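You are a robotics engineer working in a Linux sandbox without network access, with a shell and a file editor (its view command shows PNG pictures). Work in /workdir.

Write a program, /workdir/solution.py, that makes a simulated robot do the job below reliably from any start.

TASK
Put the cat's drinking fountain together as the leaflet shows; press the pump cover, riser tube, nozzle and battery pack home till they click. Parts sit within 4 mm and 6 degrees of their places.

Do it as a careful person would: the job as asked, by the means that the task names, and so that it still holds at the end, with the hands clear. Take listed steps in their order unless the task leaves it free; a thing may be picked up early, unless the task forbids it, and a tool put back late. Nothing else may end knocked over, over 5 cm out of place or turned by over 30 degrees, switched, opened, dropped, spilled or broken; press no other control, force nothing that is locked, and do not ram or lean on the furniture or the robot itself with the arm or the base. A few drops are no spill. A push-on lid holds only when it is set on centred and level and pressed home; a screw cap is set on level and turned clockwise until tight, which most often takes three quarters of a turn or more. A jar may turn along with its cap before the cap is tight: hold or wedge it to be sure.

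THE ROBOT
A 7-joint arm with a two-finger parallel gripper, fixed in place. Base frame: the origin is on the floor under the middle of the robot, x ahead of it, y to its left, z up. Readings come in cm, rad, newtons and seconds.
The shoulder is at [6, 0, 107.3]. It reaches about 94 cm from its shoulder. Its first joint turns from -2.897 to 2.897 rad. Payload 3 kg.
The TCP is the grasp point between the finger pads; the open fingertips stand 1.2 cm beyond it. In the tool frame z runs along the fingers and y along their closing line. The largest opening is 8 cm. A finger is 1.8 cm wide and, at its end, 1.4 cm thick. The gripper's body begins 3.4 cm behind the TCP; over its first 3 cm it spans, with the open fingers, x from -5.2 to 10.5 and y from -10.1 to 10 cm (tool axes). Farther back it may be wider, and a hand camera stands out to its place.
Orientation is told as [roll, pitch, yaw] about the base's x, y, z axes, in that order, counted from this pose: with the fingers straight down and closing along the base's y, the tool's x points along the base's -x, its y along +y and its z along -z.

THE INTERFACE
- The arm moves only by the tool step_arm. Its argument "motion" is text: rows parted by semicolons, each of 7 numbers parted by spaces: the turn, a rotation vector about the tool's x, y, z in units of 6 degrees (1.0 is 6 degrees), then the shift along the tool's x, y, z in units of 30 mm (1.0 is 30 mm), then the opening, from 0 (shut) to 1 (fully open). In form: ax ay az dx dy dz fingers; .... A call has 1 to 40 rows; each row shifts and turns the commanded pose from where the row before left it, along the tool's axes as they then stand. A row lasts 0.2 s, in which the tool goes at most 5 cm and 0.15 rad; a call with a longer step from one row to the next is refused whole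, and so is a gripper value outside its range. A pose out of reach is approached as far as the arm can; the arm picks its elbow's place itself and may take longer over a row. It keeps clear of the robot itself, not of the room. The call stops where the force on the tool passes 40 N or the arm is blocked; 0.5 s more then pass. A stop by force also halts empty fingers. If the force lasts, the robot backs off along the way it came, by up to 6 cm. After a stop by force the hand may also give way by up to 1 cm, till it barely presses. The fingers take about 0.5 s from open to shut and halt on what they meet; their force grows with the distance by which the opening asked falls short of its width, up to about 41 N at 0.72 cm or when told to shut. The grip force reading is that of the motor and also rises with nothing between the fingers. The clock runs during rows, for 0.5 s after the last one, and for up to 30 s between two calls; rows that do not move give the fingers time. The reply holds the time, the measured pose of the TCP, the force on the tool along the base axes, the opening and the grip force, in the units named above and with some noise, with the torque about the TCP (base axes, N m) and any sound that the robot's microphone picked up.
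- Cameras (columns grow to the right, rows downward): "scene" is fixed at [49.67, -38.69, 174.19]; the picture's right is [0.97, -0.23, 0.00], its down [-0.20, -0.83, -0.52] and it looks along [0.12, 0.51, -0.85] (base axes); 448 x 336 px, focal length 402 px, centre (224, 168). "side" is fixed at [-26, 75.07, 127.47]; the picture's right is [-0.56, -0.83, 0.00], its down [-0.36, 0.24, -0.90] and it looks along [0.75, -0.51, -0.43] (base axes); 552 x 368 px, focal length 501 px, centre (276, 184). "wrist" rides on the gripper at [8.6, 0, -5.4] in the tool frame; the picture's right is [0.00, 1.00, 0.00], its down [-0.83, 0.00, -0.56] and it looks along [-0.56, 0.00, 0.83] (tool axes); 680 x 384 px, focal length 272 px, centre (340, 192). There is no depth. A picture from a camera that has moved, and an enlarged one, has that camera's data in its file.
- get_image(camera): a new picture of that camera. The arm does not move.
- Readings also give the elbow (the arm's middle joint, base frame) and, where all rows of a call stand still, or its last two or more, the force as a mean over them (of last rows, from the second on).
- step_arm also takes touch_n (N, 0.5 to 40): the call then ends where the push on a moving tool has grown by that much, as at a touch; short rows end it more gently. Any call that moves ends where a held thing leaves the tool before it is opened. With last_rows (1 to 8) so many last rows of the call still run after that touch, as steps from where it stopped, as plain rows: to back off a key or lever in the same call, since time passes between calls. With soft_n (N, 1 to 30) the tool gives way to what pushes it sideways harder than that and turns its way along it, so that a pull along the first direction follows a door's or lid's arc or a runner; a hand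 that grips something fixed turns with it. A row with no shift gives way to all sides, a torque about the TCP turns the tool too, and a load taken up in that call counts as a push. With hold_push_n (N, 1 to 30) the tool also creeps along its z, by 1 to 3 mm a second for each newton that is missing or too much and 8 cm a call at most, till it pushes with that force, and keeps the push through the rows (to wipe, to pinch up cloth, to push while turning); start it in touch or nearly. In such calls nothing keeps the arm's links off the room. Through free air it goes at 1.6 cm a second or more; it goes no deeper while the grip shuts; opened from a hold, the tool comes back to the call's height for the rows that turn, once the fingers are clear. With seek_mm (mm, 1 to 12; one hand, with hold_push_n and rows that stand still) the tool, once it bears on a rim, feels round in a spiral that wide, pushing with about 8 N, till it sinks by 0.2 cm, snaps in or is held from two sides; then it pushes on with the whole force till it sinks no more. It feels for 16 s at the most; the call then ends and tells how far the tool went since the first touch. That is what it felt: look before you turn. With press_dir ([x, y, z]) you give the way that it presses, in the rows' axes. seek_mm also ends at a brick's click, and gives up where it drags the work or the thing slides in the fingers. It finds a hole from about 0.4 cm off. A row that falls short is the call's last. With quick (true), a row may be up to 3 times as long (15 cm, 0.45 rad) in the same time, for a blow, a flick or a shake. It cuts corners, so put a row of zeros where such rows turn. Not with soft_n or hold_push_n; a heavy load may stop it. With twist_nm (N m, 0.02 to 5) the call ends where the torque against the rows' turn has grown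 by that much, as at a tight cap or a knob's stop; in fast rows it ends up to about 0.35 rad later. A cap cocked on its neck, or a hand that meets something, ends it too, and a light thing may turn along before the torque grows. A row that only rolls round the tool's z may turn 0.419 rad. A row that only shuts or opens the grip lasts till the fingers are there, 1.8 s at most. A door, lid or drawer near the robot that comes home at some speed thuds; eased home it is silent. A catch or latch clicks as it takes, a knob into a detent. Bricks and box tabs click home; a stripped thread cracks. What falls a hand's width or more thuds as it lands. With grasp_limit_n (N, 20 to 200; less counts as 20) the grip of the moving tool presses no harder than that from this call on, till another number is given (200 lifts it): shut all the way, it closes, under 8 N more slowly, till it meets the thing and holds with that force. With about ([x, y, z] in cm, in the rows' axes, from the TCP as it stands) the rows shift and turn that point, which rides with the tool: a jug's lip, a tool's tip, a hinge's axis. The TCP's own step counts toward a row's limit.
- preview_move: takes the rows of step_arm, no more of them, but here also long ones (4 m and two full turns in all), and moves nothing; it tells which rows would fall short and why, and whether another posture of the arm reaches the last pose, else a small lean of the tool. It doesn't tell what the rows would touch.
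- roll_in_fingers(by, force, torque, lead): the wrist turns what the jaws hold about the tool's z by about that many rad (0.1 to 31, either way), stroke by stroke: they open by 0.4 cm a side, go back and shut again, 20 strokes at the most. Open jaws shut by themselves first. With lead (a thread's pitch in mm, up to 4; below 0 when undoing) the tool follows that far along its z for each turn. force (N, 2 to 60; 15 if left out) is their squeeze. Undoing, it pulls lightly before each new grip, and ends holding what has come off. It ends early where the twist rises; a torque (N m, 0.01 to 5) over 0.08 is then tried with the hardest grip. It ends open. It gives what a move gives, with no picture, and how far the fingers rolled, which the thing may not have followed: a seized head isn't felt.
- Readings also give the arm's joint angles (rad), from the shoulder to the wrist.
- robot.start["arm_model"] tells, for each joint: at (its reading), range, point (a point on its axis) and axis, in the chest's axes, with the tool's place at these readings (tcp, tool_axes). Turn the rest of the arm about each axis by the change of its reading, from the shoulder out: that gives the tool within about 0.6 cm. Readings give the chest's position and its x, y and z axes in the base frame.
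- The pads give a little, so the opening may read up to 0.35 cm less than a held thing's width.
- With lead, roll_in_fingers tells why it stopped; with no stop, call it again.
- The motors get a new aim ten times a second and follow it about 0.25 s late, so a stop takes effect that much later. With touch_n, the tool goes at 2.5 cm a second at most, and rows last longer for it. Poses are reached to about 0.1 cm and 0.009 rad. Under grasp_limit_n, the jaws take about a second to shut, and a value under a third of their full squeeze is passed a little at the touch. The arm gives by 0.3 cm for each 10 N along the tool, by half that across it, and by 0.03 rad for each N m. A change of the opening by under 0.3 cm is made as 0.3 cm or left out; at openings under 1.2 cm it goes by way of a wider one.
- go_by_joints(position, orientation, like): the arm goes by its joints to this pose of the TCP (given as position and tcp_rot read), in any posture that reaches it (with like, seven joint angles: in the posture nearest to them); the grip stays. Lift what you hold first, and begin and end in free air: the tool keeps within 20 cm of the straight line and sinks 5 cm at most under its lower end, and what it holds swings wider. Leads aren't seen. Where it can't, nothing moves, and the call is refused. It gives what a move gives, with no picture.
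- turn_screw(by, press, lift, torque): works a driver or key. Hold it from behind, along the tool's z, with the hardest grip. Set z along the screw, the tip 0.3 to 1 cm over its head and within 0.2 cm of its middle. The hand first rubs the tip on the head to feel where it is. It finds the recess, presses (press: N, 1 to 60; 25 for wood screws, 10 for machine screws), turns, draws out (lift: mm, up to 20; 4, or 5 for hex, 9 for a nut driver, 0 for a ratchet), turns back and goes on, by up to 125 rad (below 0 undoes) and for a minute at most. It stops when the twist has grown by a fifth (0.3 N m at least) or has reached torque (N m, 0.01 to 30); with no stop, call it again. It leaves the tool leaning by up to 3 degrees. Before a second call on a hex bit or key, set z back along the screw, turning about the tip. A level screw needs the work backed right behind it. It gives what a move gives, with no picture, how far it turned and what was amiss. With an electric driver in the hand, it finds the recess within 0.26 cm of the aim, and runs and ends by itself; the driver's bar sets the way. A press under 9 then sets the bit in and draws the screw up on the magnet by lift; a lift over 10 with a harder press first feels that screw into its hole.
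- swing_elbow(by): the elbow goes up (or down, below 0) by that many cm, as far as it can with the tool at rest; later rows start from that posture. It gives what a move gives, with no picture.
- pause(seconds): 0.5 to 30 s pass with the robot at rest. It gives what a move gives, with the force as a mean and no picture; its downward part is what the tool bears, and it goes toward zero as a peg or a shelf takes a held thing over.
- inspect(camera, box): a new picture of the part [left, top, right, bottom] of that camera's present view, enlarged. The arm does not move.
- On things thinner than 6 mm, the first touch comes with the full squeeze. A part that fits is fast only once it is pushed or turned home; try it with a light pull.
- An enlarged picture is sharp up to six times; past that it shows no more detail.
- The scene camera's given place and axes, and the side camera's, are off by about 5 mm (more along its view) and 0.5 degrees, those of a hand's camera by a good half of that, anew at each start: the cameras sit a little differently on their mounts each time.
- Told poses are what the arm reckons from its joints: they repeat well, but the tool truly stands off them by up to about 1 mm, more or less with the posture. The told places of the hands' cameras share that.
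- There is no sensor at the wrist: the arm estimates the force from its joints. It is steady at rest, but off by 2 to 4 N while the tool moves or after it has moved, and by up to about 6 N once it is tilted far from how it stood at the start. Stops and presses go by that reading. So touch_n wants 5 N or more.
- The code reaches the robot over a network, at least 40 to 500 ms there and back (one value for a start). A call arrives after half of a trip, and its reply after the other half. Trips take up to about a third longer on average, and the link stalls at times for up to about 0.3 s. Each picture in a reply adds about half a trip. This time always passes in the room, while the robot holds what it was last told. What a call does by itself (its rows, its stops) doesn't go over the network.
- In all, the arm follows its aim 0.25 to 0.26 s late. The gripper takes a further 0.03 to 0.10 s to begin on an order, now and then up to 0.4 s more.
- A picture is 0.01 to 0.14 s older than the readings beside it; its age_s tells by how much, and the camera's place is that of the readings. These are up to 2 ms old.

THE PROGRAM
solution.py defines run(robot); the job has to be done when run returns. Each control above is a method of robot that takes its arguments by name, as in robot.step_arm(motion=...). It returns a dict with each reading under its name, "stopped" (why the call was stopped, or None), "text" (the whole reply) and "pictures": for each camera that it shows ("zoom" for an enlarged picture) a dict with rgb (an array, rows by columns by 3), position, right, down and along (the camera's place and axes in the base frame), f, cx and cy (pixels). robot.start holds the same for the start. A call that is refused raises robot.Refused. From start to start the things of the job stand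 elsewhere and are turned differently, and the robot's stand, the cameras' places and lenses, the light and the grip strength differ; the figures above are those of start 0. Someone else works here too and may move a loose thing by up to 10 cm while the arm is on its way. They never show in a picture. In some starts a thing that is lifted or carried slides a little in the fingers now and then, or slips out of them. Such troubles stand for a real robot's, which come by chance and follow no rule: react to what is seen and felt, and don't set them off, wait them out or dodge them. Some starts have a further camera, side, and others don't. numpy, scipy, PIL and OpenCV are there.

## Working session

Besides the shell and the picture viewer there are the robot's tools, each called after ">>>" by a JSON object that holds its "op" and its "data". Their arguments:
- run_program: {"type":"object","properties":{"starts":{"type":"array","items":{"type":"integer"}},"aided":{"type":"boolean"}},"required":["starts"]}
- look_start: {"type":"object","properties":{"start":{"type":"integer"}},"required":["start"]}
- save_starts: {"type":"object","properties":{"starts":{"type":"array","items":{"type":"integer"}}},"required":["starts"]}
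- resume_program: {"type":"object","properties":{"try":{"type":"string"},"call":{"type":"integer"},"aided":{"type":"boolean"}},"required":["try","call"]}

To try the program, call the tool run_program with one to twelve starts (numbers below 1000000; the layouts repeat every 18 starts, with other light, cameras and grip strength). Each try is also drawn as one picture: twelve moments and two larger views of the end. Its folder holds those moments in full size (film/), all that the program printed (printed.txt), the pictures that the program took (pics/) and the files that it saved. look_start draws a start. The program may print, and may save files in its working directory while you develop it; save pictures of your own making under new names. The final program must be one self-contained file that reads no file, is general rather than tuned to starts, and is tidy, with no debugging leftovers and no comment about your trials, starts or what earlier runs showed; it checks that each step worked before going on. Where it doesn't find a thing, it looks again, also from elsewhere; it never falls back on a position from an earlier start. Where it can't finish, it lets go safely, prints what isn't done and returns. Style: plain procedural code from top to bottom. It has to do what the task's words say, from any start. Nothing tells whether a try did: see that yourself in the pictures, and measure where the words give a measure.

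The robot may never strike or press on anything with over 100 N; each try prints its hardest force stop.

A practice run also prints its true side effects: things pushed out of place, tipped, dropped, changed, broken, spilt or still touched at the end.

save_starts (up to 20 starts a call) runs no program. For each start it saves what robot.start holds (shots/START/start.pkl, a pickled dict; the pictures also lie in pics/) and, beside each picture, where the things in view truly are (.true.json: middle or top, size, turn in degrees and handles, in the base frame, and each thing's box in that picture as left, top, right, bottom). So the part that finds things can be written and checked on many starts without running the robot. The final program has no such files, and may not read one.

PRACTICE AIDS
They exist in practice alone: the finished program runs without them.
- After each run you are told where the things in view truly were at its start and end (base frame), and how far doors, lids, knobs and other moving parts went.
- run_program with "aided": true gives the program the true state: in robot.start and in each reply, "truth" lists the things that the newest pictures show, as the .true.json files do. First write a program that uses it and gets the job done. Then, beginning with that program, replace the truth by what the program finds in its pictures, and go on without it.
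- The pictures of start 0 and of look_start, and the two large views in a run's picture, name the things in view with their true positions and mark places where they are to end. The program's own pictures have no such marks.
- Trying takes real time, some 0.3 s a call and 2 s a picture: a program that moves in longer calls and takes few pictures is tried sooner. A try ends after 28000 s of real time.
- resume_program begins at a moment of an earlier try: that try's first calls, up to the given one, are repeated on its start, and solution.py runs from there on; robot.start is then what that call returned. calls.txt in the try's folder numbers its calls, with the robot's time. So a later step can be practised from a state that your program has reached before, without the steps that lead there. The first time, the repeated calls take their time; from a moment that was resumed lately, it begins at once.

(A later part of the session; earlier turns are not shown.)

```bash
cd /workdir && wc -l src/*.py && cat src/h_job.py
```

```text
  103 src/a_head.py
  112 src/b_parts.py
  146 src/c_arm.py
  184 src/d_vision.py
  106 src/e_find.py
  145 src/f_plan.py
  400 src/g_look.py
  533 src/h_job.py
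 1729 total


# ---------------------------------------------------------------- picking up and putting down

def grip_at(tip, yaw, lean, place=(0, 0)):
    """The hand with its pads centred over a place and the lowest corner of its fingertips at a height."""
    T = hand_at((*place, tip + 0.9 * np.cos(lean) + 0.75 * abs(np.sin(lean))), yaw, lean)
    return T @ pose((0, 0, -0.3))


def rest_for(kind, hold):
    """How a part so held can be set on the table with the hand clear of it: standing if it can be, else lying."""
    leans = np.arange(-1.5, 1.0, 0.02)
    hands = pose(np.zeros((len(leans), 3)), leans[:, None] * (0, -1, 0)) @ DOWN
    parts = hands @ hold
    floor, tilts = lowest(kind, parts), np.arccos(np.clip(parts[:, 2, 2], -1, 1))
    middles = apply(parts, centre_of(kind)[None])[:, 0]
    lying = middles[:, 2] - floor + 0.5 * tilts + 3 * np.maximum(tilts - 1.6, 0) + 0.05 * abs(leans)
    costs = np.where(tilts < (0.13 if kind in ('impeller', 'riser', 'battery') else 0.5), tilts, 10 + lying)
    body = box_points(HAND_BOXES, 99)
    costs += 300 * np.maximum(floor + 0.55 - apply(hands, body)[..., 2].min(1), 0)
    costs += 300 * np.maximum(floor - 0.05 - apply(hands, box_points(fingers(2), 99))[..., 2].min(1), 0)
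    best = costs.argmin()
    upright = pose(turn=heading(parts[best, :3, 0]) * UP)
    if tilts[best] < 0.04 and apply(upright @ inv(hold), body)[:, 2].min() > 0.51:
        return upright
    return shifted(parts[best], -np.r_[middles[best, :2], floor[best]])


def grips_on_fallen(thing, onward):
    """Ways to hold a part that has fallen over: those that let it be turned upward, or those that only move it."""
    kind, T = thing.kind, thing.pose
    floor, length = lowest(kind, T), 2 * centre_of(kind)[2]
    waist, width = WAISTS[kind]
    upturned = tilt_of(T) > 2.6
    closing = T[:3, 1] if upturned else np.cross(UP, T[:3, 2])
    width = 2.0 if kind == 'battery' and abs(closing @ T[:3, 1]) < 0.7 else width
    if upturned:
        ways = [(length - waist, 0, 0, width)] if kind == 'battery' else [(waist, k * np.pi / 6, 0, width) for k in range(6)]
    elif onward:
        ways = [(waist, 0, 0, width)]
    else:
        ways = [(along, 0, skew, width) for along in (length / 2 + np.array([0, -1.5, 1.5]) if kind in LYING else [waist])
                for skew in np.arange(-7, 8) * 0.15 if abs(skew) < (1.1 if kind == 'riser' else 0.35)]
        ways += [(length / 2, np.pi / 2, 0, length)] if kind == 'battery' else []
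    leans = np.arange(-1.35, 0.9, 0.1) if onward else (0, -0.25, 0.25, -0.5, -0.7)
    lifts, grips = (0, 0.4, 0.8) if width > 4.2 else (0, 0.4), []
    for along, side, skew, across in ways:
        point = apply(T, along * UP[None])[0]
        for flip, lean, lift in product((0, np.pi), leans, lifts):
            tip = max(floor + 0.19, point[2] + 0.3 - 0.9 * np.cos(lean) - 0.75 * abs(np.sin(lean))) + lift
            grip = inv(T) @ grip_at(tip, heading(closing) + np.pi / 2 + side + skew + flip, lean, point[:2])
            cost = 3 * lift + 3 * abs(skew) + (abs(lean - 0.25) if onward else 2 * abs(lean) + 0.3 * abs(along - length / 2))
            tilt = tilt_of(rest_for(kind, inv(grip))) if onward else 0
            if tilt < tilt_of(T) - 0.7:
                grips.append((grip, (across + 1.8 * abs(np.sin(skew))) / np.cos(skew) + 1.7, across, cost + 8 * tilt))
    return grips


def grips_for(thing, onward):
    """Ways to hold a part as (hand pose in its frame, opening, width, cost).

    Those that lead onward let a standing part be fitted and a fallen one be stood up; the others only move it.
    """
    kind = thing.kind
    if tilt_of(thing.pose) > FALLEN and kind in WAISTS:
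        return grips_on_fallen(thing, onward)
    tip, width = GRIPS[kind][0 if onward else 1]
    yaws = np.linspace(0, 2 * np.pi, {'battery': 2, 'riser': 12}.get(kind, 24), endpoint=False)
    leans = (0, 0.15, -0.15, 0.3, -0.3, 0.45, -0.45, -0.6, -0.75)
    if onward:
        leans = leans[:7] if kind in ('basket', 'filter', 'dish', 'flower') else leans[:5] if kind == 'battery' else (0,)
    return [(grip_at(tip, yaw, lean), width + 1.5, width, 4 * abs(lean) + 10 * abs(thing.pose[2, :3] @ level(yaw + np.pi / 2)))
            for yaw, lean in product(yaws, leans)]


def seat_of(thing):
    """The pose in which a part belongs, on the part that takes it as that was last measured."""
    mate, height, entry = STEPS[thing.kind]
    T = named(mate).pose
    if thing.kind == 'filter':
        place = apply(T, POCKETS)[sum(other.fitted for other in job.things if other.kind == 'filter')]
    else:
        place = apply(T, (job.table + height + entry - T[2, 3]) * UP[None])[0]
    return pose((*place[:2], job.table + height), heading(named('holder').pose[:3, 0]) * UP)


def seatings(thing, grip, maps):
    """The turns in which a part so held may go onto its seat: the hand's poses, the turns and their costs.

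    The riser has twelve flats, which have to be in line with those in the basket's hub.
    """
    count, first = {'basket': (3, 0), 'battery': (2, 0), 'riser': (12, 0.5)}.get(thing.kind, (24, 0))
    turns = pose(np.zeros((count, 3)), (np.arange(count)[:, None] + first) * 2 * np.pi / count * UP)
    seat, entry = seat_of(thing), STEPS[thing.kind][2]
    hands = seat @ turns @ grip
    short = np.maximum(0.15 - headroom(maps[0], hands, HAND).min(1), 0)
    costs = risk(maps, shifted(hands, short[:, None] * UP)) + np.where(short < 1.1, 2.5 * short, np.inf)
    costs += strain(shifted(hands, (entry + 3) * UP))
    if thing.kind == 'filter':
        askew = abs(hands[:, :3, 1] @ level(heading(seat[:3, 3] - named('basket').pose[:3, 3])))
        costs += np.where(askew < 0.3, 2 * askew, np.inf)
    for index in np.flatnonzero(np.isfinite(costs)) if thing.kind in ('filter', 'battery') else ():
        eye = (hands[index] @ job.mount)[:3, 3] + (entry + 1) * UP
        costs[index] += 2 * hidden(apply(seat, ring(2.0, entry + 1)), eye, others_than(thing)).mean()
    return hands, turns, costs


def out_of_sight(thing, hand):
    """The share of a part that other things hide from the camera of a hand at this pose."""
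    points = apply(thing.pose, SHAPES[thing.kind][0].points[::10])
    return hidden(points, (hand @ job.mount)[:3, 3], others_than(thing)).mean()


def choose_grip(thing, onward):
    """The best grip on a part that keeps the hand clear of everything and the part in view, or None."""
    grips, maps = grips_for(thing, onward), relief(thing)
    if not grips:
        return None
    hands = thing.pose @ np.array([grip[0] for grip in grips])
    openings = np.minimum([grip[1] for grip in grips], 8)
    costs = np.array([grip[3] for grip in grips]) + job.random.uniform(0, 0.7 * thing.mishaps, len(grips))
    for opening in set(openings):
        costs[openings == opening] += risk(maps, hands[openings == opening], opening)
    order = np.argsort(costs)
    costs[order[40:]] = np.inf
    for index in order[:40][np.isfinite(costs[order[:40]])]:
        costs[index] += 4 * out_of_sight(thing, shifted(hands[index], 5 * UP))
        if onward and tilt_of(thing.pose) < FALLEN:
            costs[index] += seatings(thing, grips[index][0], maps)[2].min()
    best = cheapest(hands, costs, 5)
    return None if best is None else grips[best][:3]


def find_flats():
    """Feel round the standing riser with light grips, then hold it by two of its twelve flats, where it is thinnest."""
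    for _ in range(3):
        start, widths = job.aim, []
        turns = np.arange(5) * np.pi / 30 * np.sign(hand_values(start)[6] - 0.785)
        for turn in turns:
            set_fingers(2.0)
            send([start @ pose(turn=turn * UP)])
            set_fingers(0, grasp_limit_n=20)
            widths.append(job.width)
        thinnest = turns[2] + np.angle(-np.exp(12j * (turns - turns[2])) @ widths) / 12
        set_fingers(2.0)
        send(between(job.aim, start @ pose(turn=thinnest * UP)))
        grasp()
        if job.width < np.mean(widths) - 0.005:
            return


def pick(thing, grip, opening, width):
    """Look at a part once more from just above it and take it. Returns False if it lies the other way round."""
    before = thing.pose
    job.opening = min(opening, 8)
    travel(shifted(before @ grip, 5 * UP))
    if out_of_sight(thing, job.tool) < 0.5 and not measure(thing, 0.8):
        thing.pose, thing.last_seen = None, middle_of(thing)
        raise RuntimeError('it is no longer where it was')
    if (thing.pose[:3, 2] @ before[:3, 2]) < 0.9:
        return False
    goal = thing.pose @ grip
    move(shifted(goal, 3 * UP))
    if lower(goal, 0.5, 7) > 0.3:
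        raise RuntimeError('the hand met something on its way down')
    if thing.kind == 'sleeve':
        set_fingers(FOAM_OPENING)
        job.opening = min(job.opening, job.width)       # dented foam would not follow the fingers outward
    else:
        grasp()
    slack = 1.1 if thing.kind == 'sleeve' or opening > width + 2 else 0.5
    if not gripping(width) or abs(job.width - (width - 0.15)) > slack:
        raise RuntimeError('the fingers missed it')
    hold = inv(job.tool) @ thing.pose
    swing = np.cross(hold[:3, 2], (0, 1, 0))
    if width < 6:
        hold = pose(turn=-np.arcsin(hold[1, 2]) * swing / norm(swing)) @ hold
    hold[1, 3] -= apply(hold, centre_of(thing.kind)[None])[0, 1]
    job.held, job.hold, thing.width = thing, hold, width
    if thing.kind == 'riser' and tilt_of(thing.pose) < 0.1:
        find_flats()
    return True


def measure_hold(more=np.zeros((0, 3))):
    """Measure how the part now sits in the fingers. Returns the picture, which also shows the further points, or None."""
    kind = job.held.kind
    turning = TURNING.get(kind, 0) if abs(job.hold[2, 2]) > 0.85 else 0.1
    squash = np.diag([1, job.width / job.held.width if kind == 'sleeve' else 1, 1, 1])
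    for wide in (1, 3):
        pic = picture(np.vstack([around(kind, job.tool @ job.hold, 0.7 * wide), more]))
        reach, spread = np.array([(0.5, 0.1, 0.7, 0.02, 0.2), (0.2, 0.05, 0.2, 0.01, 0.06)]) * wide
        T, quality = fit([pic], SHAPES[kind], pic.tool @ squash @ job.hold, (*reach, turning), (),
                         pic.tool @ pose((0, 0, 0.6)), (*spread, turning))
        if quality > 0.28:
            hold = inv(pic.tool @ squash) @ T
            job.hold = pose(hold[:3, 3], turn_of(hold))
            return pic
    return None


def let_go():
    """Open the fingers a little, then lift the hand straight off the part."""
    thing, job.held = job.held, None
    thing.pose = job.tool @ job.hold
    set_fingers(max(job.width + 1.3, thing.width + 1))
    rise(2.5, 1.0)
    rise(4)


def bare(points):
    """Whether each point has been seen to be bare table."""
    return np.any([share(view, view.table, points[..., None, :]) > 0 for view in job.views], 0)


def put_down():
    """Set the held part on a free spot of the table, standing if the grip allows it."""
    thing = job.held
    maps, radius, rest = relief(thing), LOOKS[thing.kind][2], rest_for(thing.kind, job.hold)
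    spots = np.array([on_table(r, job.toward + a) for r in np.arange(34, 68, 3.0) for a in np.arange(-1.5, 1.5, 3.5 / r)])
    rings = spots[:, None] + np.vstack([ring(r, 0, 16) for r in np.arange(0.5, radius + 3, 1.0)])
    free = (maps[1][lookup(maps[1], cells(rings))].max(1) == 0) & (bare(rings[:, -16:]).mean(1) > 0.9)
    spots = spots[free & (norm(spots - named('bowl').pose[:3, 3], axis=1) > 20)]
    spots = spots[np.argsort(norm(spots - job.tool[:3, 3], axis=1))]
    places = np.array([pose(spot, (bearing(spot) + turn) * UP) @ rest for spot in spots[::1 + len(spots) // 40]
                       for turn in np.arange(12) * np.pi / 6]).reshape(-1, 4, 4)
    if not len(places):
        raise RuntimeError('there is no free spot on the table')
    hands = places @ inv(job.hold)
    costs = risk(maps, hands, thing.width + 1.5) + 0.02 * norm(places[:, :3, 3] - job.tool[:3, 3], axis=1)
    for grip, opening, _, _ in sorted(grips_for(SimpleNamespace(kind=thing.kind, pose=rest), True), key=lambda g: g[3])[:1]:
        costs += np.minimum(risk(maps, shifted(places @ grip, 0.5 * UP), opening), 10)
    facing = (hands[:, :2, 2] * level(heading((hands[:, :3, 3] - job.shoulder).T))[:, :2]).sum(1)
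    costs += np.where(hands[:, 2, 2] > -0.6, 2 * (1 + facing), 0)
    costs += 4 * np.maximum(abs(heading((places[:, :3, 3] - job.shoulder).T)) - 1.6, 0)
    best = cheapest(hands, costs, 4)
    if best is None:
        raise RuntimeError('no free spot on the table can be reached')
    travel(shifted(hands[best], 3 * UP), feeling=True)
    measured = measure_hold() is not None
    goal = places[best] @ inv(job.hold)
    lower(shifted(goal, 1.0 * UP), 0.5)
    lower(shifted(goal, (-0.25 if measured else -1.5) * UP), 0.15)
    let_go()
    thing.pose, thing.astray = places[best], not measured or tilt_of(rest) > 0


def draw_nearer(thing):
    """Hook the shut fingers inside the rim of a wide part whose hub is out of reach, and draw it toward the robot."""
    middle, maps = thing.pose[:3, 3], relief(thing)
    yaws, hands, pulls, costs = bearing(middle) + np.pi + np.arange(-5, 6) * 0.2, [], [], []
    for yaw, length, tip, lean in product(yaws, (4, 7, 10), (0.6, 1.2), (-0.6, -0.75)):
        swept = middle + ring(LOOKS[thing.kind][2], 0, 48) + np.linspace(1, length, 6)[:, None, None] * level(yaw)
        hands.append(grip_at(job.table + tip, yaw, lean, (middle + 5.3 * level(yaw))[:2]))
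        pulls.append(length * level(yaw))
        far = max(norm((middle + pulls[-1] - job.shoulder)[:2]) - 82, 0)
        costs.append(np.inf if maps[0][lookup(maps[0], cells(swept))].any() else tip + far + 0.1 * length)
    hands = np.array(hands)
    best = cheapest(hands, costs + risk(relief(), hands, 0) + risk(maps, shifted(hands, np.array(pulls)), 0), 3)
    if best is None:
        raise RuntimeError('the hand cannot get at it')
    job.opening = 0
    travel(shifted(hands[best], 3 * UP))
    lower(shifted(hands[best], -0.2 * UP), 0.2)
    move(shifted(job.aim, pulls[best] * (1 + 1 / norm(pulls[best]))), 0.6)
    rise(4)
    thing.pose = shifted(thing.pose, pulls[best])


# ---------------------------------------------------------------- fitting the parts

def measure_mate(pic, mate, others):
    """Measure the part that is to take the next one: close round its last place and, failing that, more widely."""
    turning, results = TURNING.get(mate.kind, 0), []
    for wide in (1, 3):
        reach, spread = np.array([(0.45, 0.45, 0, 0, 0, turning), (0.1, 0.1, 0, 0, 0, turning)]) * wide
        results.append(fit([pic], SHAPES[mate.kind], mate.pose, reach, others, spread=spread))
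        if results[-1][1] > 0.45:
            break
    T, quality = results[-1] if results[-1][1] > results[0][1] + 0.1 else results[0]
    if quality < 0.3:
        raise RuntimeError('its seat is not where it was')
    mate.pose = T


def measure_seat(thing, grip):
    """Measure a seat that may be hidden later on, from above where the hand is going to hold the part."""
    mate = named(STEPS[thing.kind][0])
    hands, _, costs = seatings(thing, grip, relief(thing))
    travel(shifted(hands[costs.argmin()], max(STEPS[thing.kind][2] + 2.5, 7.2) * UP))
    measure_mate(picture(around(mate.kind, mate.pose, 1)), mate, others_than(mate))


def line_up(thing, turn, height, aside):
    """Hold the part over its seat, measuring both in one picture, till they are in line."""
    mate = named(STEPS[thing.kind][0])
    for _ in range(3):
        pic = measure_hold(apply(seat_of(thing), ring(2.6, STEPS[thing.kind][2])))
        if pic is None or tilt_of(pic.tool @ job.hold) > 0.25:
            raise RuntimeError('it is not in the fingers as it should be')
        rim, wall = apply(seat_of(thing), ring(2.3, 0.6)), (SHAPES['bowl'], named('bowl').pose)
        walled_off = thing.kind == 'filter' and hidden(rim, pic.pose[:3, 3], [wall]).mean() > 0.15
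        if thing.kind not in WIDE and not walled_off:
            measure_mate(pic, mate, others_than(mate) + [(SHAPES[thing.kind], pic.tool @ job.hold)])
        goal = shifted(seat_of(thing) @ turn @ inv(job.hold), aside)
        off = (goal @ job.hold - pic.tool @ job.hold)[:2, 3]
        there = norm(off) < 0.12 and norm(turn_of(inv(goal) @ pic.tool)) < 0.02
        move(shifted(goal, height * UP), 1.0)
        if there:
            break
    return goal


def work_down(goal):
    """Ease a part that has caught on the riser past the catch, rocking and twisting it under a firm push."""
    heights = []
    while job.tool[2, 3] > goal[2, 3] + 0.3 and len(heights) < 14:
        heights.append(job.tool[2, 3])
        if len(heights) > 4 and heights[-5] < heights[-1] + 0.1:
            break
        pressed = shifted(goal, max(heights[-1] - goal[2, 3] - min(0.45 + 0.15 * len(heights), 0.9), 0) * UP)
        pivot = pose((pressed @ job.hold)[:3, 3] + UP)
        turns = (*0.04 * level(len(heights) + np.arange(5) * np.pi / 2), (-1) ** len(heights) * 0.5 * UP, 0 * UP)
        way = [job.aim, pressed] + [pivot @ pose(turn=turn) @ inv(pivot) @ pressed for turn in turns]
        send([T for a, b in zip(way, way[1:]) for T in between(a, b, 0.3, 0.08)] + [pressed] * 2)
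        check_hold()
        if job.force[2] < 7:
            lower(goal, 0.2)
    ease_off()


def bring_home(thing, seated):
    """Lower the held part onto its seat, feeling for the way in, and press it till it clicks if it is one that does.

    Returns False if it found no way in and has to be lifted again.
    """
    kind, job.clicked = thing.kind, False
    floor = max(0.12 - headroom(relief(thing)[0], seated, HAND).min(), 0.05)
    enough = seated[2, 3] + max(floor + 0.25, CLICKS.get(kind, 0))
    lower(shifted(seated, floor * UP), 0.2)
    if kind in ('basket', 'flower'):
        if job.tool[2, 3] > seated[2, 3] + STEPS[kind][2] - 0.25:
            return False
        work_down(shifted(seated, floor * UP))
        return True
    if job.tool[2, 3] > enough and floor < 0.1 and kind != 'filter':       # feeling round with a filter would turn the basket
        push(10, seek_mm=3)
        ease_off()
    if job.tool[2, 3] > enough:
        return False
    if kind in CLICKS:
        for force in (12, 17, 22, 26, 30, 30, 30):
            if not job.clicked:
                push(force)
        ease_off()
        thing.clicked |= job.clicked
    return True


def insert(thing):
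    """Carry the held part to its seat, bring it home and let it go."""
    hands, turns, costs = seatings(thing, inv(job.hold), relief(thing))
    entry = STEPS[thing.kind][2]
    best = cheapest(hands, costs, entry + 2)
    if best is None:
        raise RuntimeError('its seat cannot be reached with this grip')
    travel(shifted(hands[best], (entry + 1.5) * UP), feeling=True)
    for aside in np.vstack([np.zeros((2, 3)), ring(0.15, 0, 6)[[0, 3, 1, 4, 2, 5]]]):
        seated = line_up(thing, turns[best], entry + 0.8, aside)
        if bring_home(thing, seated):
            let_go()
            thing.pose = seat_of(thing) @ turns[best]
            return
        rise(entry + 0.8 + seated[2, 3] - job.tool[2, 3], 1.0)
    raise RuntimeError('it would not go in')


def upright_on_seat(thing):
    """The pose on its seat that a part would have in its present turn."""
    return pose(seat_of(thing)[:3, 3], heading(thing.pose[:3, 0]) * UP)


def note_if_home(thing):
    """Count a part as fitted if it has been measured on its seat and, if it is one that clicks, has clicked."""
    seat = upright_on_seat(thing)
    miss = thing.pose[:3, 3] - seat[:3, 3]
    centred = norm(miss[:2]) < (1.5 if thing.clicked else 0.35)
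    if centred and abs(miss[2]) < 0.35 and tilt_of(thing.pose) < 0.09 and thing.clicked == (thing.kind in CLICKS):
        thing.pose, thing.fitted = shifted(seat, miss * (1, 1, 0)), True
    return thing.fitted


def check_seated(thing):
    """Look whether the part that was just let go sits on its seat, and note exactly where."""
    set_fingers(8)
    pic = picture(around(thing.kind, thing.pose, 1.5))
    shape, others, turning = SHAPES[thing.kind], others_than(thing), TURNING.get(thing.kind, 0)
    thing.pose, quality = fit([pic], shape, thing.pose, (0.4, 0.4, 0.6, 0.1, 0.1, turning), others,
                              spread=(0.2, 0.2, 0.2, 0.03, 0.03, turning))
    if quality < 0.3 or not note_if_home(thing):
        raise RuntimeError('it does not seem to sit home')
    thing.pose = fit([pic], shape, thing.pose, (0.2, 0.2, 0, 0, 0, turning), others)[0]


def advance(thing):
    """Bring a part that has been found one stage nearer to its seat: move it, stand it up, fit it or push it home."""
    miss = thing.pose[:3, 3] - seat_of(thing)[:3, 3]
    centred = norm(miss[:2]) < (1.5 if thing.clicked else 0.5)
    entered = centred and miss[2] < STEPS[thing.kind][2] - 0.2 and tilt_of(thing.pose) < 0.2
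    fallen = tilt_of(thing.pose) > FALLEN
    onward = choose_grip(thing, True)
    grip = onward or choose_grip(thing, False)
    if grip is None and thing.kind in WIDE and thing.pose[2, 3] < job.table + 0.3:
        draw_nearer(thing)
        return
    if grip is None:
        raise RuntimeError('the hand cannot get at it')
    if onward and thing.kind in (*WIDE, 'filter') and not fallen and not entered:
        measure_seat(thing, grip[0])
    if not pick(thing, *grip):
        return
    if entered:
        seat = upright_on_seat(thing)
        bring_home(thing, seat @ inv(job.hold))
        let_go()
        thing.pose = seat
        check_seated(thing)
    elif onward and not fallen:
        rise(2.5, 1.0)
        insert(thing)
        check_seated(thing)
    else:
        rise(2.5, 1.0)
        rise(4)
        measure_hold()
        put_down()


def put_aside():
    if job.held:
        rise(5, 1.5)
        put_down()


def set_down_here():
    if job.held:
        lower(shifted(job.aim, (job.table + 1.5 - job.aim[2, 3]) * UP), 0.4)
        let_go()


def draw_back():
    job.held = None
    set_fingers(job.width + 1)
    rise(5, 1.5)


def get_clear():
    """After a mishap: put down what the hand still holds, on a free spot or else right below, and lift the hand."""
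    for step in (put_aside, set_down_here, draw_back):
        try:
            step()
        except Exception as trouble:
            print('While getting clear: %s.' % trouble)


def fit_part(thing):
    """Get one part onto its seat, trying afresh after a mishap. Returns whether it is fitted."""
    troubles = ['']
    while not thing.fitted and len(troubles) < 15:
        try:
            job.opening = 8
            if troubles[-1] or thing.kind == 'basket':
                check_bowl()
            if not locate(thing):
                raise RuntimeError('it is not to be found')
            thing.astray = False
            if not note_if_home(thing):
                advance(thing)
            troubles.append('')
        except Exception as trouble:
            print('The %s: %s.' % (thing.kind, trouble))
            troubles.append(str(trouble))
            get_clear()
            thing.mishaps, thing.astray = thing.mishaps + 1, True
        if troubles.count('it is not to be found') == 2 or troubles.count('the hand cannot get at it') == 4:
            break
    return thing.fitted


def begin(robot):
    job.robot, job.offset, job.mount_error, job.clicked = robot, np.eye(4), np.eye(4), False
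    note(robot.start)
    job.aim, job.opening, job.held, job.hold = job.tool, 8, None, None
    job.mount = inv(job.tool) @ camera_of(robot.start['pictures']['wrist'])
    job.shoulder = np.add(robot.start['chest position'], robot.start['arm_model']['point'][0])
    job.table, job.leaflet, job.views, job.random = 74.0, None, [], np.random.default_rng(0)
    kinds = ['bowl', 'holder', 'block'] + [kind for kind in STEPS for _ in range(3 if kind == 'filter' else 1)]
    job.things = [SimpleNamespace(kind=kind, pose=None, last_seen=None, fitted=kind in ('bowl', 'holder'), seen=False,
                                  astray=False, clicked=False, mishaps=0) for kind in kinds]
    scene = camera_of(robot.start['pictures']['scene'])
    job.middle = scene[:3, 3] + scene[:3, 2] * (job.table - scene[2, 3]) / scene[2, 2]
    job.toward = bearing(job.middle)


def get_bearings():
    """Find the bowl and the leaflet and calibrate the camera, starting over if that goes wrong."""
    for _ in range(3):
        try:
            find_bowl()
            if job.leaflet is None:
                find_leaflet()
            calibrate()
            return
        except RuntimeError as trouble:
            print('Looking again: %s.' % trouble)
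    raise RuntimeError('the bowl and the leaflet could not be measured')


def run(robot):
    begin(robot)
    parts = [thing for thing in job.things if thing.kind in STEPS]
    try:
        get_bearings()
        survey()
        for thing in parts:
            if not fit_part(thing):
                break
        rise(8)
    except Exception as trouble:
        print('Stopped: %s.' % trouble)
    left = [thing.kind for thing in parts if not thing.fitted]
    print('Not fitted: %s.' % ', '.join(left) if left else 'The fountain is put together.')
```

```bash
cd /workdir && cat src/g_look.py && cat ed.py
```

```text
# ---------------------------------------------------------------- looking

def camera_of(raw):
    axes = Rotation.from_matrix(np.array([raw['right'], raw['down'], raw['along']]).T)
    return pose(raw['position'], axes.as_rotvec())


def picture(points=None):
    """A wrist picture, enlarged round these points if any are given."""
    if points is None:
        raw = job.robot.get_image(camera='wrist')['pictures']['wrist']
    else:
        lens = job.robot.start['pictures']['wrist']
        size = np.array(lens['rgb'].shape[1::-1])
        whole = SimpleNamespace(pose=job.tool @ inv(job.offset) @ job.mount @ job.mount_error,
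                                f=lens['f'], centre=np.array([lens['cx'], lens['cy']]))
        pixels = np.clip(project(whole, points), 0, size)
        half = size * np.clip((np.ptp(pixels, axis=0) / size).max() * 0.5, 0.1, 0.5)
        middle = np.clip((pixels.min(0) + pixels.max(0)) / 2, half, size - half)
        box = [int(v) for v in np.r_[middle - half, middle + half]]
        raw = job.robot.inspect(camera='wrist', box=box)['pictures']['zoom']
    tool = camera_of(raw) @ inv(job.mount) @ job.offset
    boxes = [SimpleNamespace(low=low, high=high, section=None) for low, high in fingers(job.width)]
    pic = SimpleNamespace(rgb=raw['rgb'], pose=camera_of(raw) @ job.mount_error, f=raw['f'], tool=tool, width=job.width,
                          centre=np.array([raw['cx'], raw['cy']]) - 0.5, size=np.array(raw['rgb'].shape[1::-1]),
                          fingers=(boxes, tool))
    find_edges(pic)
    return pic


def around(kind, T, margin):
    """Points that enclose a thing with a margin, to frame a picture of it."""
    points = apply(T, SHAPES[kind][0].points[::3])
    return np.vstack([points + margin * side for side in ring(1, 0, 4)])


def look_at(point, distance, lean=-0.45, rolls=(0.0, 0.8, -0.8)):
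    """Aim the wrist camera at a point from as near as can be to the given lean and roll of the hand."""
    poses, costs = [], []
    for roll in rolls:
        for other in lean + np.arange(-3, 7) * 0.14:
            T = hand_at((0, 0, 0), bearing(point) + roll, other)
            poses.append(shifted(T, point - apply(T @ job.mount, distance * UP[None])[0]))
            costs.append(3 * abs(other - lean) + 0.5 * abs(roll - rolls[0]))
    poses = np.array(poses)
    costs += risk(relief(), shifted(poses, -2 * UP), 8)
    costs += 0.2 * np.maximum(32 - norm(poses[:, :2, 3] - job.shoulder[:2], axis=1), 0)
    best = cheapest(poses, costs)
    if best is None:
        raise RuntimeError('there is no way to look there')
    travel(poses[best])


def named(kind):
    return next(thing for thing in job.things if thing.kind == kind)


def centre_of(kind):
    return (SHAPES[kind][0].low + SHAPES[kind][0].high) / 2


def middle_of(thing):
    return apply(thing.pose, centre_of(thing.kind)[None])[0]


def lowest(kind, poses):
    return apply(poses, SHAPES[kind][0].points[::2])[..., 2].min(-1)


def others_than(*things):
    return [(SHAPES[other.kind], other.pose) for other in job.things
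            if other.pose is not None and not any(other is thing for thing in (*things, job.held))]


def overview(point, distance=42):
    look_at(point, distance)
    pic = picture()
    find_colours(pic)
    return pic


def views_of(point, distance, radius=None):
    """Pictures of a place from up to three sides, enlarged round it if a radius is given."""
    pics = []
    for rolls in ((-1.5, -1.0, -0.5), (0.0, 0.3, -0.3), (1.7, 1.1, 0.55)):
        try:
            look_at(point, distance, 0.0, rolls)
        except RuntimeError as trouble:
            print('A view was left out: %s.' % trouble)
            continue
        pics.append(picture(None if radius is None else point + np.vstack([np.eye(3), -np.eye(3)]) * radius))
    return pics


def sightings(pics, kind):
    """Where the pictures show a thing of this kind, the surest place first."""
    rest = inv(LYING.get(kind, np.eye(4)))
    seen = sorted((found for pic in pics for found in spot(pic, kind)), key=lambda found: -found[0])
    places = []
    while seen:
        same = [norm((T @ rest - seen[0][1] @ rest)[:3, 3]) < 1.5 for _, T in seen]
        scores = [score for (score, _), alike in zip(seen, same) if alike] + [0]
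        if scores[0] > 0.42:
            places.append((scores[0] + 0.25 * scores[1], seen[0][1]))
        seen = [found for found, alike in zip(seen, same) if not alike]
    return [T for _, T in sorted(places, key=lambda place: -place[0])]


def blank_leaflet(pic):
    if job.leaflet is not None:
        blank(pic, apply(job.leaflet, leaflet_points((-1.03, 1.03), (-0.01, 1))))


def blank_fountain(pic):
    blank(pic, apply(named('bowl').pose, np.vstack([ring(8.7, 0, 24), ring(8.8, 8.4, 24)])))
    if named('holder').pose is not None:
        blank(pic, apply(named('holder').pose, corners((-2, -3, 0), (2, 3, 3.9))))
    blank_leaflet(pic)


def take_stock(pics):
    """Note where the pictures show the loose things, and mark those that they show as seen."""
    for pic in pics:
        blank_fountain(pic)
    for thing in job.things:
        thing.seen = False
    for kind in LOOKS:
        loose = [thing for thing in job.things if thing.kind == kind and not thing.fitted]
        places = [SimpleNamespace(kind=kind, pose=T) for T in sightings(pics, kind)] if loose else []
        for other in (thing for thing in job.things if thing.seen):
            reach = LOOKS[other.kind][2] + 0.5 * min(LOOKS[kind][2], 2)
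            places = [place for place in places if norm((middle_of(place) - middle_of(other))[:2]) > reach]
        for limit in (2.5, 14, np.inf):
            for thing in (thing for thing in loose if not thing.seen):
                old = None if thing.pose is None else middle_of(thing)
                in_view = old is not None and any(share(pic, pic.clear, old + ring(2, 0)) > 0.9 for pic in pics)
                if (limit == 14 and not in_view) or (limit == np.inf) != (old is None):
                    continue
                near = [place for place in places if old is None or norm(middle_of(place) - old) < limit]
                if near:
                    reverse = kind == 'battery' and old is not None and near[0].pose[:3, 2] @ thing.pose[:3, 2] < 0
                    thing.pose, thing.seen = near[0].pose @ END_FOR_END if reverse else near[0].pose, True
                    places = [place for place in places if place is not near[0]]


def find_bowl():
    """Find the bowl, beginning in the direction in which the scene camera sees the table."""
    for radius, turn in ((55, 0), (66, -0.25), (66, 0.25), (44, 0.3), (44, -0.3), (55, 0.6), (55, -0.6), (78, 0)):
        pic = overview(on_table(radius, job.toward + turn))
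        _, _, sizes, centres = cv2.connectedComponentsWithStats(np.uint8(pic.masks['pale blue']))
        for index in 1 + np.argsort(-sizes[1:, cv2.CC_STAT_AREA])[:2]:
            T = pose(on_plane(pic, centres[index][None], job.table + 4)[0] - 4 * UP)
            for reach in (7, 1):
                T, quality = fit([pic], SHAPES['bowl'], T, (reach, reach, 0, 0, 0, 0))
            if quality > 0.47 and sizes[index, cv2.CC_STAT_AREA] > 1500:
                named('bowl').pose, job.middle = T, T[:3, 3]
                return
    raise RuntimeError('the bowl is not to be seen')


def find_leaflet():
    """Find the leaflet, which stands at the back of the table, behind the parts."""
    toward = (job.toward + bearing(job.middle)) / 2
    for radius, turn, apart in ((69, 0, 0.19), (76, 0, 0.25), (69, 0.25, 0.15), (69, -0.25, 0.15)):
        pics = [overview(on_table(radius, toward + turn + side)) for side in (-apart, apart)]
        for pic in pics:
            blank_fountain(pic)
        T, score = leaflet_in(pics, on_table(77, toward + turn))
        if score > 0.8:
            job.leaflet = T
            return
    raise RuntimeError('the leaflet is not to be seen')


def calibrate():
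    """Look at the bowl from four sides to learn how the camera truly sits, then at the open fingers."""
    bowl = named('bowl')
    pics, terms, sums = [], [np.diag(1 / np.array([9, 9, 0.1, 0.4, 0.4, 0.4, 0.005, 0.005, 0.005]))], [np.zeros(9)]
    for roll, lean, distance in ((-1.5, -0.1, 23), (0, -0.5, 28), (0, -0.05, 20), (1.55, -0.1, 23), (3.1, -0.15, 22)):
        look_at(bowl.pose[:3, 3] + 5 * UP, distance, lean, (roll,))
        pics.append(picture(around('bowl', bowl.pose, 3)))
        T, quality = fit(pics[-1:], SHAPES['bowl'], bowl.pose, (1.5, 1.5, 1.5, 0.02, 0.02, 0), frame=shifted(bowl.pose, 7 * UP))
        for height in (1, 8.4) if quality > 0.45 else ():
            seen, axes = apply(T, height * UP[None])[0], pics[-1].pose[:3, :3]
            terms.append(np.c_[np.eye(3), -axes, np.cross(np.eye(3), seen - pics[-1].pose[:3, 3]) @ axes] / 0.05)
            sums.append((seen - height * UP - bowl.pose[:3, 3]) / 0.05)
    answer = np.linalg.lstsq(np.vstack(terms), np.concatenate(sums), rcond=None)[0]
    if len(terms) < 7 or (np.vstack(terms) @ answer - np.concatenate(sums)).std() > 3:
        raise RuntimeError('the bowl could not be measured')
    job.table += answer[2]
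    job.mount_error = pose(answer[3:6], answer[6:])
    for pic in pics:
        pic.pose = pic.pose @ job.mount_error
    bowl.pose = find_holder(pics, bowl.pose[:3, 3] + answer[:3])
    named('holder').pose = bowl.pose @ HOLDER
    pic = picture(apply(job.tool, corners((-1.3, -6, -1), (1.3, 6, 1.5))))
    pic.fingers = ((), pic.tool)
    T, quality = fit([pic], FINGER_EDGES, pic.tool, (0.25, 0.25, 0.25, 0, 0, 0), frame=pic.tool)
    if quality > 0.5:
        job.offset = inv(pic.tool) @ T
        job.aim, job.tool = job.aim @ job.offset, job.tool @ job.offset


def find_holder(pics, at):
    """The pose of the bowl at a place, turned till the battery holder on its side is where the pictures show it."""
    turns = np.arange(0, 2 * np.pi, 0.015)
    scores = np.zeros(len(turns))
    for part in np.array_split(np.arange(len(turns)), 30):
        poses = pose(np.tile(at, (len(part), 1)), turns[part, None] * UP) @ HOLDER
        for pic in pics:
            points, tangents = shown(pic, SHAPES['holder'], poses[len(part) // 2], [(SHAPES['bowl'], pose(at))])
            if len(points):
                scores[part] += len(points) * (match(pic, points, tangents, poses, 2.0) - 0.2)
    return pose(at, turns[scores.argmax()] * UP)


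def check_bowl():
    """Look whether the bowl still stands as it did; if not, note how it stands now, with all that is in it."""
    bowl, holder = named('bowl'), named('holder')
    top = named('dish') if named('dish').fitted else bowl
    pic = overview(middle_of(top), 38)
    T, quality = fit([pic], SHAPES[top.kind], top.pose, (0.8, 0.8, 0, 0, 0, 0), others_than(top))
    if quality < 0.35 or norm((T - top.pose)[:3, 3]) > 0.3:
        T = fit([pic], SHAPES[top.kind][:1], top.pose, (11, 11, 0, 0, 0, 0))[0]
    pics = views_of(np.r_[T[:2, 3], job.table + 5], 24, 13)
    T, quality = fit(pics, SHAPES[top.kind][:1], T, (1.5, 1.5, 0, 0, 0, 0))
    before, now = bowl.pose, find_holder(pics, np.r_[T[:2, 3], job.table])
    if quality < 0.35 or max(norm((now - before)[:3, 3]), norm((now @ HOLDER - holder.pose)[:3, 3])) < 0.35:
        return
    for thing in job.things:
        if thing.fitted:
            thing.pose = now @ inv(before) @ thing.pose
            if thing.kind != 'filter':
                thing.pose[:2, 3] = now[:2, 3]
    holder.pose = now @ HOLDER


def survey():
    """Look the table over in front of the leaflet; for what is still missing, look again from nearer by."""
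    wide = [(x, -24, 42) for x in (-36, -12, 12, 36)]
    close = [(x, y, 30) for x, y in ((38, -36), (13, -36), (-13, -36), (-38, -36), (-38, -10), (-13, -10), (13, -10), (38, -10))]
    pics = []
    for views in (wide, close):
        for x, y, distance in views:
            try:
                pics.append(overview(apply(job.leaflet, np.array([[x, y, 0]]))[0], distance))
            except RuntimeError as trouble:
                print('A view was left out: %s.' % trouble)
        take_stock(pics)
        if all(thing.pose is not None for thing in job.things if thing.kind in STEPS):
            break
    job.views += [SimpleNamespace(pose=pic.pose, f=pic.f, centre=pic.centre, size=pic.size, table=pic.masks['table'])
                  for pic in pics]


def turn_basket(pic, T, others):
    """The basket's pose, turned so that its pockets lie where the picture shows them."""
    points, tangents = outline(pic.pose[:3, 3], SHAPES['basket'][1:], T, others)
    poses = T @ pose(np.zeros((140, 3)), np.arange(-70, 70)[:, None] * 0.015 * UP)
    return poses[match(pic, points, tangents, poses, 3.0).argmax()]


def patch_end(pic, T):
    """+1 if the battery's black patch shows at its top, -1 if at its foot, 0 if neither end shows well."""
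    for sign, z in ((1, 6.2), (-1, 0)):
        face = apply(T, patch(0.35, 0.9, z))
        toward = pic.pose[:3, 3] - face[0]
        if sign * toward @ T[:3, 2] > 0.25 * norm(toward) and visible(pic, face, others_than(named('battery'))).mean() > 0.7:
            red, green, _ = np.median(pic.rgb[lookup(pic.rgb, project(pic, face))], 0) + 3.0
            return sign if green < 1.35 * red else -sign
    return 0


def measure(thing, reach, enough=0.3):
    """Measure a thing that rests as it is thought to, within reach cm. Returns whether it is there."""
    kind, others = thing.kind, others_than(thing)
    pic = picture(around(kind, thing.pose, reach))
    turning = TURNING.get(kind, 0.0 if tilt_of(thing.pose) < 0.15 else 0.2) if tilt_of(thing.pose) < FALLEN else 0.2
    guesses, pivot = [thing.pose], pose(middle_of(thing))
    if kind == 'riser' and tilt_of(thing.pose) > FALLEN:
        guesses.append(pivot @ pose(turn=np.pi * UP) @ inv(pivot) @ thing.pose)
    if kind == 'basket':
        rim = fit([pic], SHAPES[kind][:1], thing.pose, (reach, reach, 0, 0, 0, 0), others)[0]
        guesses = [turn_basket(pic, rim, ())]
    T, quality = max((fit([pic], SHAPES[kind], T, (reach, reach, 0, 0, 0, turning), others, pivot) for T in guesses),
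                     key=lambda result: result[1])
    if quality > enough:
        thing.pose = T @ END_FOR_END if kind == 'battery' and patch_end(pic, T) < 0 else T
    return quality > enough


def confirm(thing):
    """Look for a part that rests in the usual way at or near its last place. Returns whether it is there."""
    for _ in range(2):
        before = middle_of(thing)
        pic = overview(before, 32 if LOOKS[thing.kind][2] > 7 else 28)
        if tilt_of(thing.pose) > FALLEN or thing.kind != 'riser':
            take_stock([pic])
        if norm(middle_of(thing) - before) < 4:
            break
    return measure(thing, 1.2, 0.38)


def colour_peaks(pics, thing, near):
    """Up to three points round a place where the pictures agree that there is something of a part's colour."""
    colour, _, radius = LOOKS[thing.kind]
    grid = np.mgrid[-14:14:0.5, -14:14:0.5, 0.7:13:0.5].reshape(3, -1).T + (*near[:2], job.table)
    shares = []
    for pic in pics:
        pic.clear[:] = True
        blank_leaflet(pic)
        for other in job.things:
            confusing = not other.fitted and (LOOKS[other.kind][2] < 7 or thing.kind in ('impeller', 'riser'))
            if other is not thing and other.pose is not None and (confusing or other.kind in ('holder', 'filter')):
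                blank(pic, around(other.kind, other.pose, 0.5))
        mask = pic.masks[colour] | pic.masks['black' if thing.kind == 'impeller' else colour]
        blurred = cv2.GaussianBlur(np.float32(mask & pic.clear), (0, 0), 0.5 * radius * pic.f / norm(pic.pose[:3, 3] - near))
        pixels = project(pic, grid)
        shares.append(blurred[lookup(blurred, pixels)] * in_frame(pic, pixels))
    shares = np.sort(shares, axis=0)
    scores, peaks = shares[-1] * shares[-2] * (0.3 + shares[0]), []
    while len(peaks) < 3 and scores.max() > 0.012:
        peaks.append(grid[scores.argmax()])
        scores[norm(grid - peaks[-1], axis=1) < 2 + 1.5 * radius] = 0
    return peaks


def pose_in(pics, thing, point, reach):
    """The pose, however tilted, that best explains these pictures of a part with its middle near a point."""
    kind, others, centre = thing.kind, others_than(thing), centre_of(thing.kind)
    shape = SHAPES[kind][:1] if kind == 'basket' else SHAPES[kind]
    steepest = {'basket': 1.0, 'dish': 1.0, 'filter': 1.6, 'sleeve': 1.6, 'battery': 1.6}.get(kind, 3.2)
    shifts = np.random.default_rng(0).uniform(-reach, reach, (700, 3))
    blur = 0.17 * reach * pics[0].f / norm(pics[0].pose[:3, 3] - point)
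    trials = []
    for tilt in np.arange(0, steepest, np.pi / 10):
        for yaw in np.linspace(0, 2 * np.pi, 20 if kind == 'battery' else int(1.5 + 19 * np.sin(tilt)), endpoint=False):
            for spin in {'impeller': (0, np.pi / 6), 'battery': (0, np.pi / 2)}.get(kind, (0,)):
                T = pose(point, yaw * UP) @ pose(turn=(0, tilt, 0)) @ pose(-centre, spin * UP)
                poses = shifted(T, np.maximum(shifts, (-reach, -reach, job.table - lowest(kind, T))))
                scores = sum((match(*view, poses, blur) for view in outlines(pics, shape, T, others, 50)), np.zeros(len(poses)))
                trials.append((scores.max(), poses[scores.argmax()]))
    results, spin = [], 0.3 if kind in ('impeller', 'battery') else 0
    for _, T in trials[:1] + sorted(trials[1:], key=lambda trial: -trial[0])[:9]:
        for size in (0.4 * reach, 0.15):
            T, quality = fit(pics, shape, T, (size, size, size, 0.2, 0.2, spin), others, T @ pose(centre))
        count = sum(len(points) for _, points, _ in outlines(pics, shape, T, others))
        results.append((np.sqrt(count) * (quality - 0.2), T, quality))
    return max(results, key=lambda result: result[0])[1:]


def examine(thing, point, reach):
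    """Look closely from three sides at what may be a part, and note how it lies. Returns whether it is that part."""
    kind, radius = thing.kind, LOOKS[thing.kind][2]
    pics = views_of(point, 19 + 1.2 * radius, 1.3 * radius + reach + 1)
    T, quality = pose_in(pics, thing, point, reach) if len(pics) > 1 else (None, 0)
    if quality < 0.36:
        return False
    if abs(lowest(kind, T) - job.table) < 0.35:
        T = pose(T[:3, 3], heading(T[:3, 0]) * UP) if tilt_of(T) < 0.12 else T
        T = shifted(T, (job.table - lowest(kind, T)) * UP)
    if kind == 'basket':
        T = turn_basket(pics[1], T, others_than(thing))
    thing.pose = T @ END_FOR_END if kind == 'battery' and sum(patch_end(pic, T) for pic in pics) < 0 else T
    return True


def hunt(thing, near):
    """Look for a part round a place, whether it stands, has fallen over or lies on something. Returns whether it is found."""
    pics = views_of(np.r_[near[:2], job.table + 2], 32)
    for pic in pics:
        find_colours(pic)
    thing.pose = None
    take_stock(pics)
    leads = [(middle_of(thing), 1.0)] if thing.seen else []
    if LOOKS[thing.kind][2] > 7:
        leads.append((np.r_[near[:2], job.table + 6], 6.0))
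    elif len(pics) > 1:
        leads += [(peak, 0.7 + 0.25 * LOOKS[thing.kind][2]) for peak in colour_peaks(pics, thing, near)]
    if any(examine(thing, point, reach) for point, reach in leads):
        return True
    thing.pose = None
    return False


def locate(thing):
    """Find a loose part: where it was last seen, near there, by the bowl, or else anywhere on the table."""
    if thing.pose is not None:
        thing.last_seen = middle_of(thing)
        closely = thing.astray or thing.kind == 'battery'       # its black patch shows only from the side
        if examine(thing, thing.last_seen, 1.0) if closely else confirm(thing):
            return True
    if thing.last_seen is not None and (hunt(thing, thing.last_seen) or hunt(thing, middle_of(named('bowl')))):
        return True
    survey()
    places = [] if thing.pose is None else [middle_of(thing)]
    places += list(apply(job.leaflet, np.array([(x, y, 0) for x in (-12, 12, -36, 36) for y in (-34, -12)])))
    return any(hunt(thing, place) for place in places if norm((place - job.shoulder)[:2]) < 90)
def sub(f,a,b):
    f='/workdir/src/'+f if '/' not in f else f
    s=open(f).read();assert s.count(a)==1,(f,s.count(a),a);open(f,'w').write(s.replace(a,b))
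def fn(f,name,text):
    import re
    f='/workdir/src/'+f;s=open(f).read()
    m=re.search(r'^def %s\(.*?(?=^\n\n(def |# --|[A-Z_]+ = )|\Z)'%name,s,re.S|re.M);assert m,name
    open(f,'w').write(s[:m.start()]+text.lstrip('\n')+s[m.end():])
```

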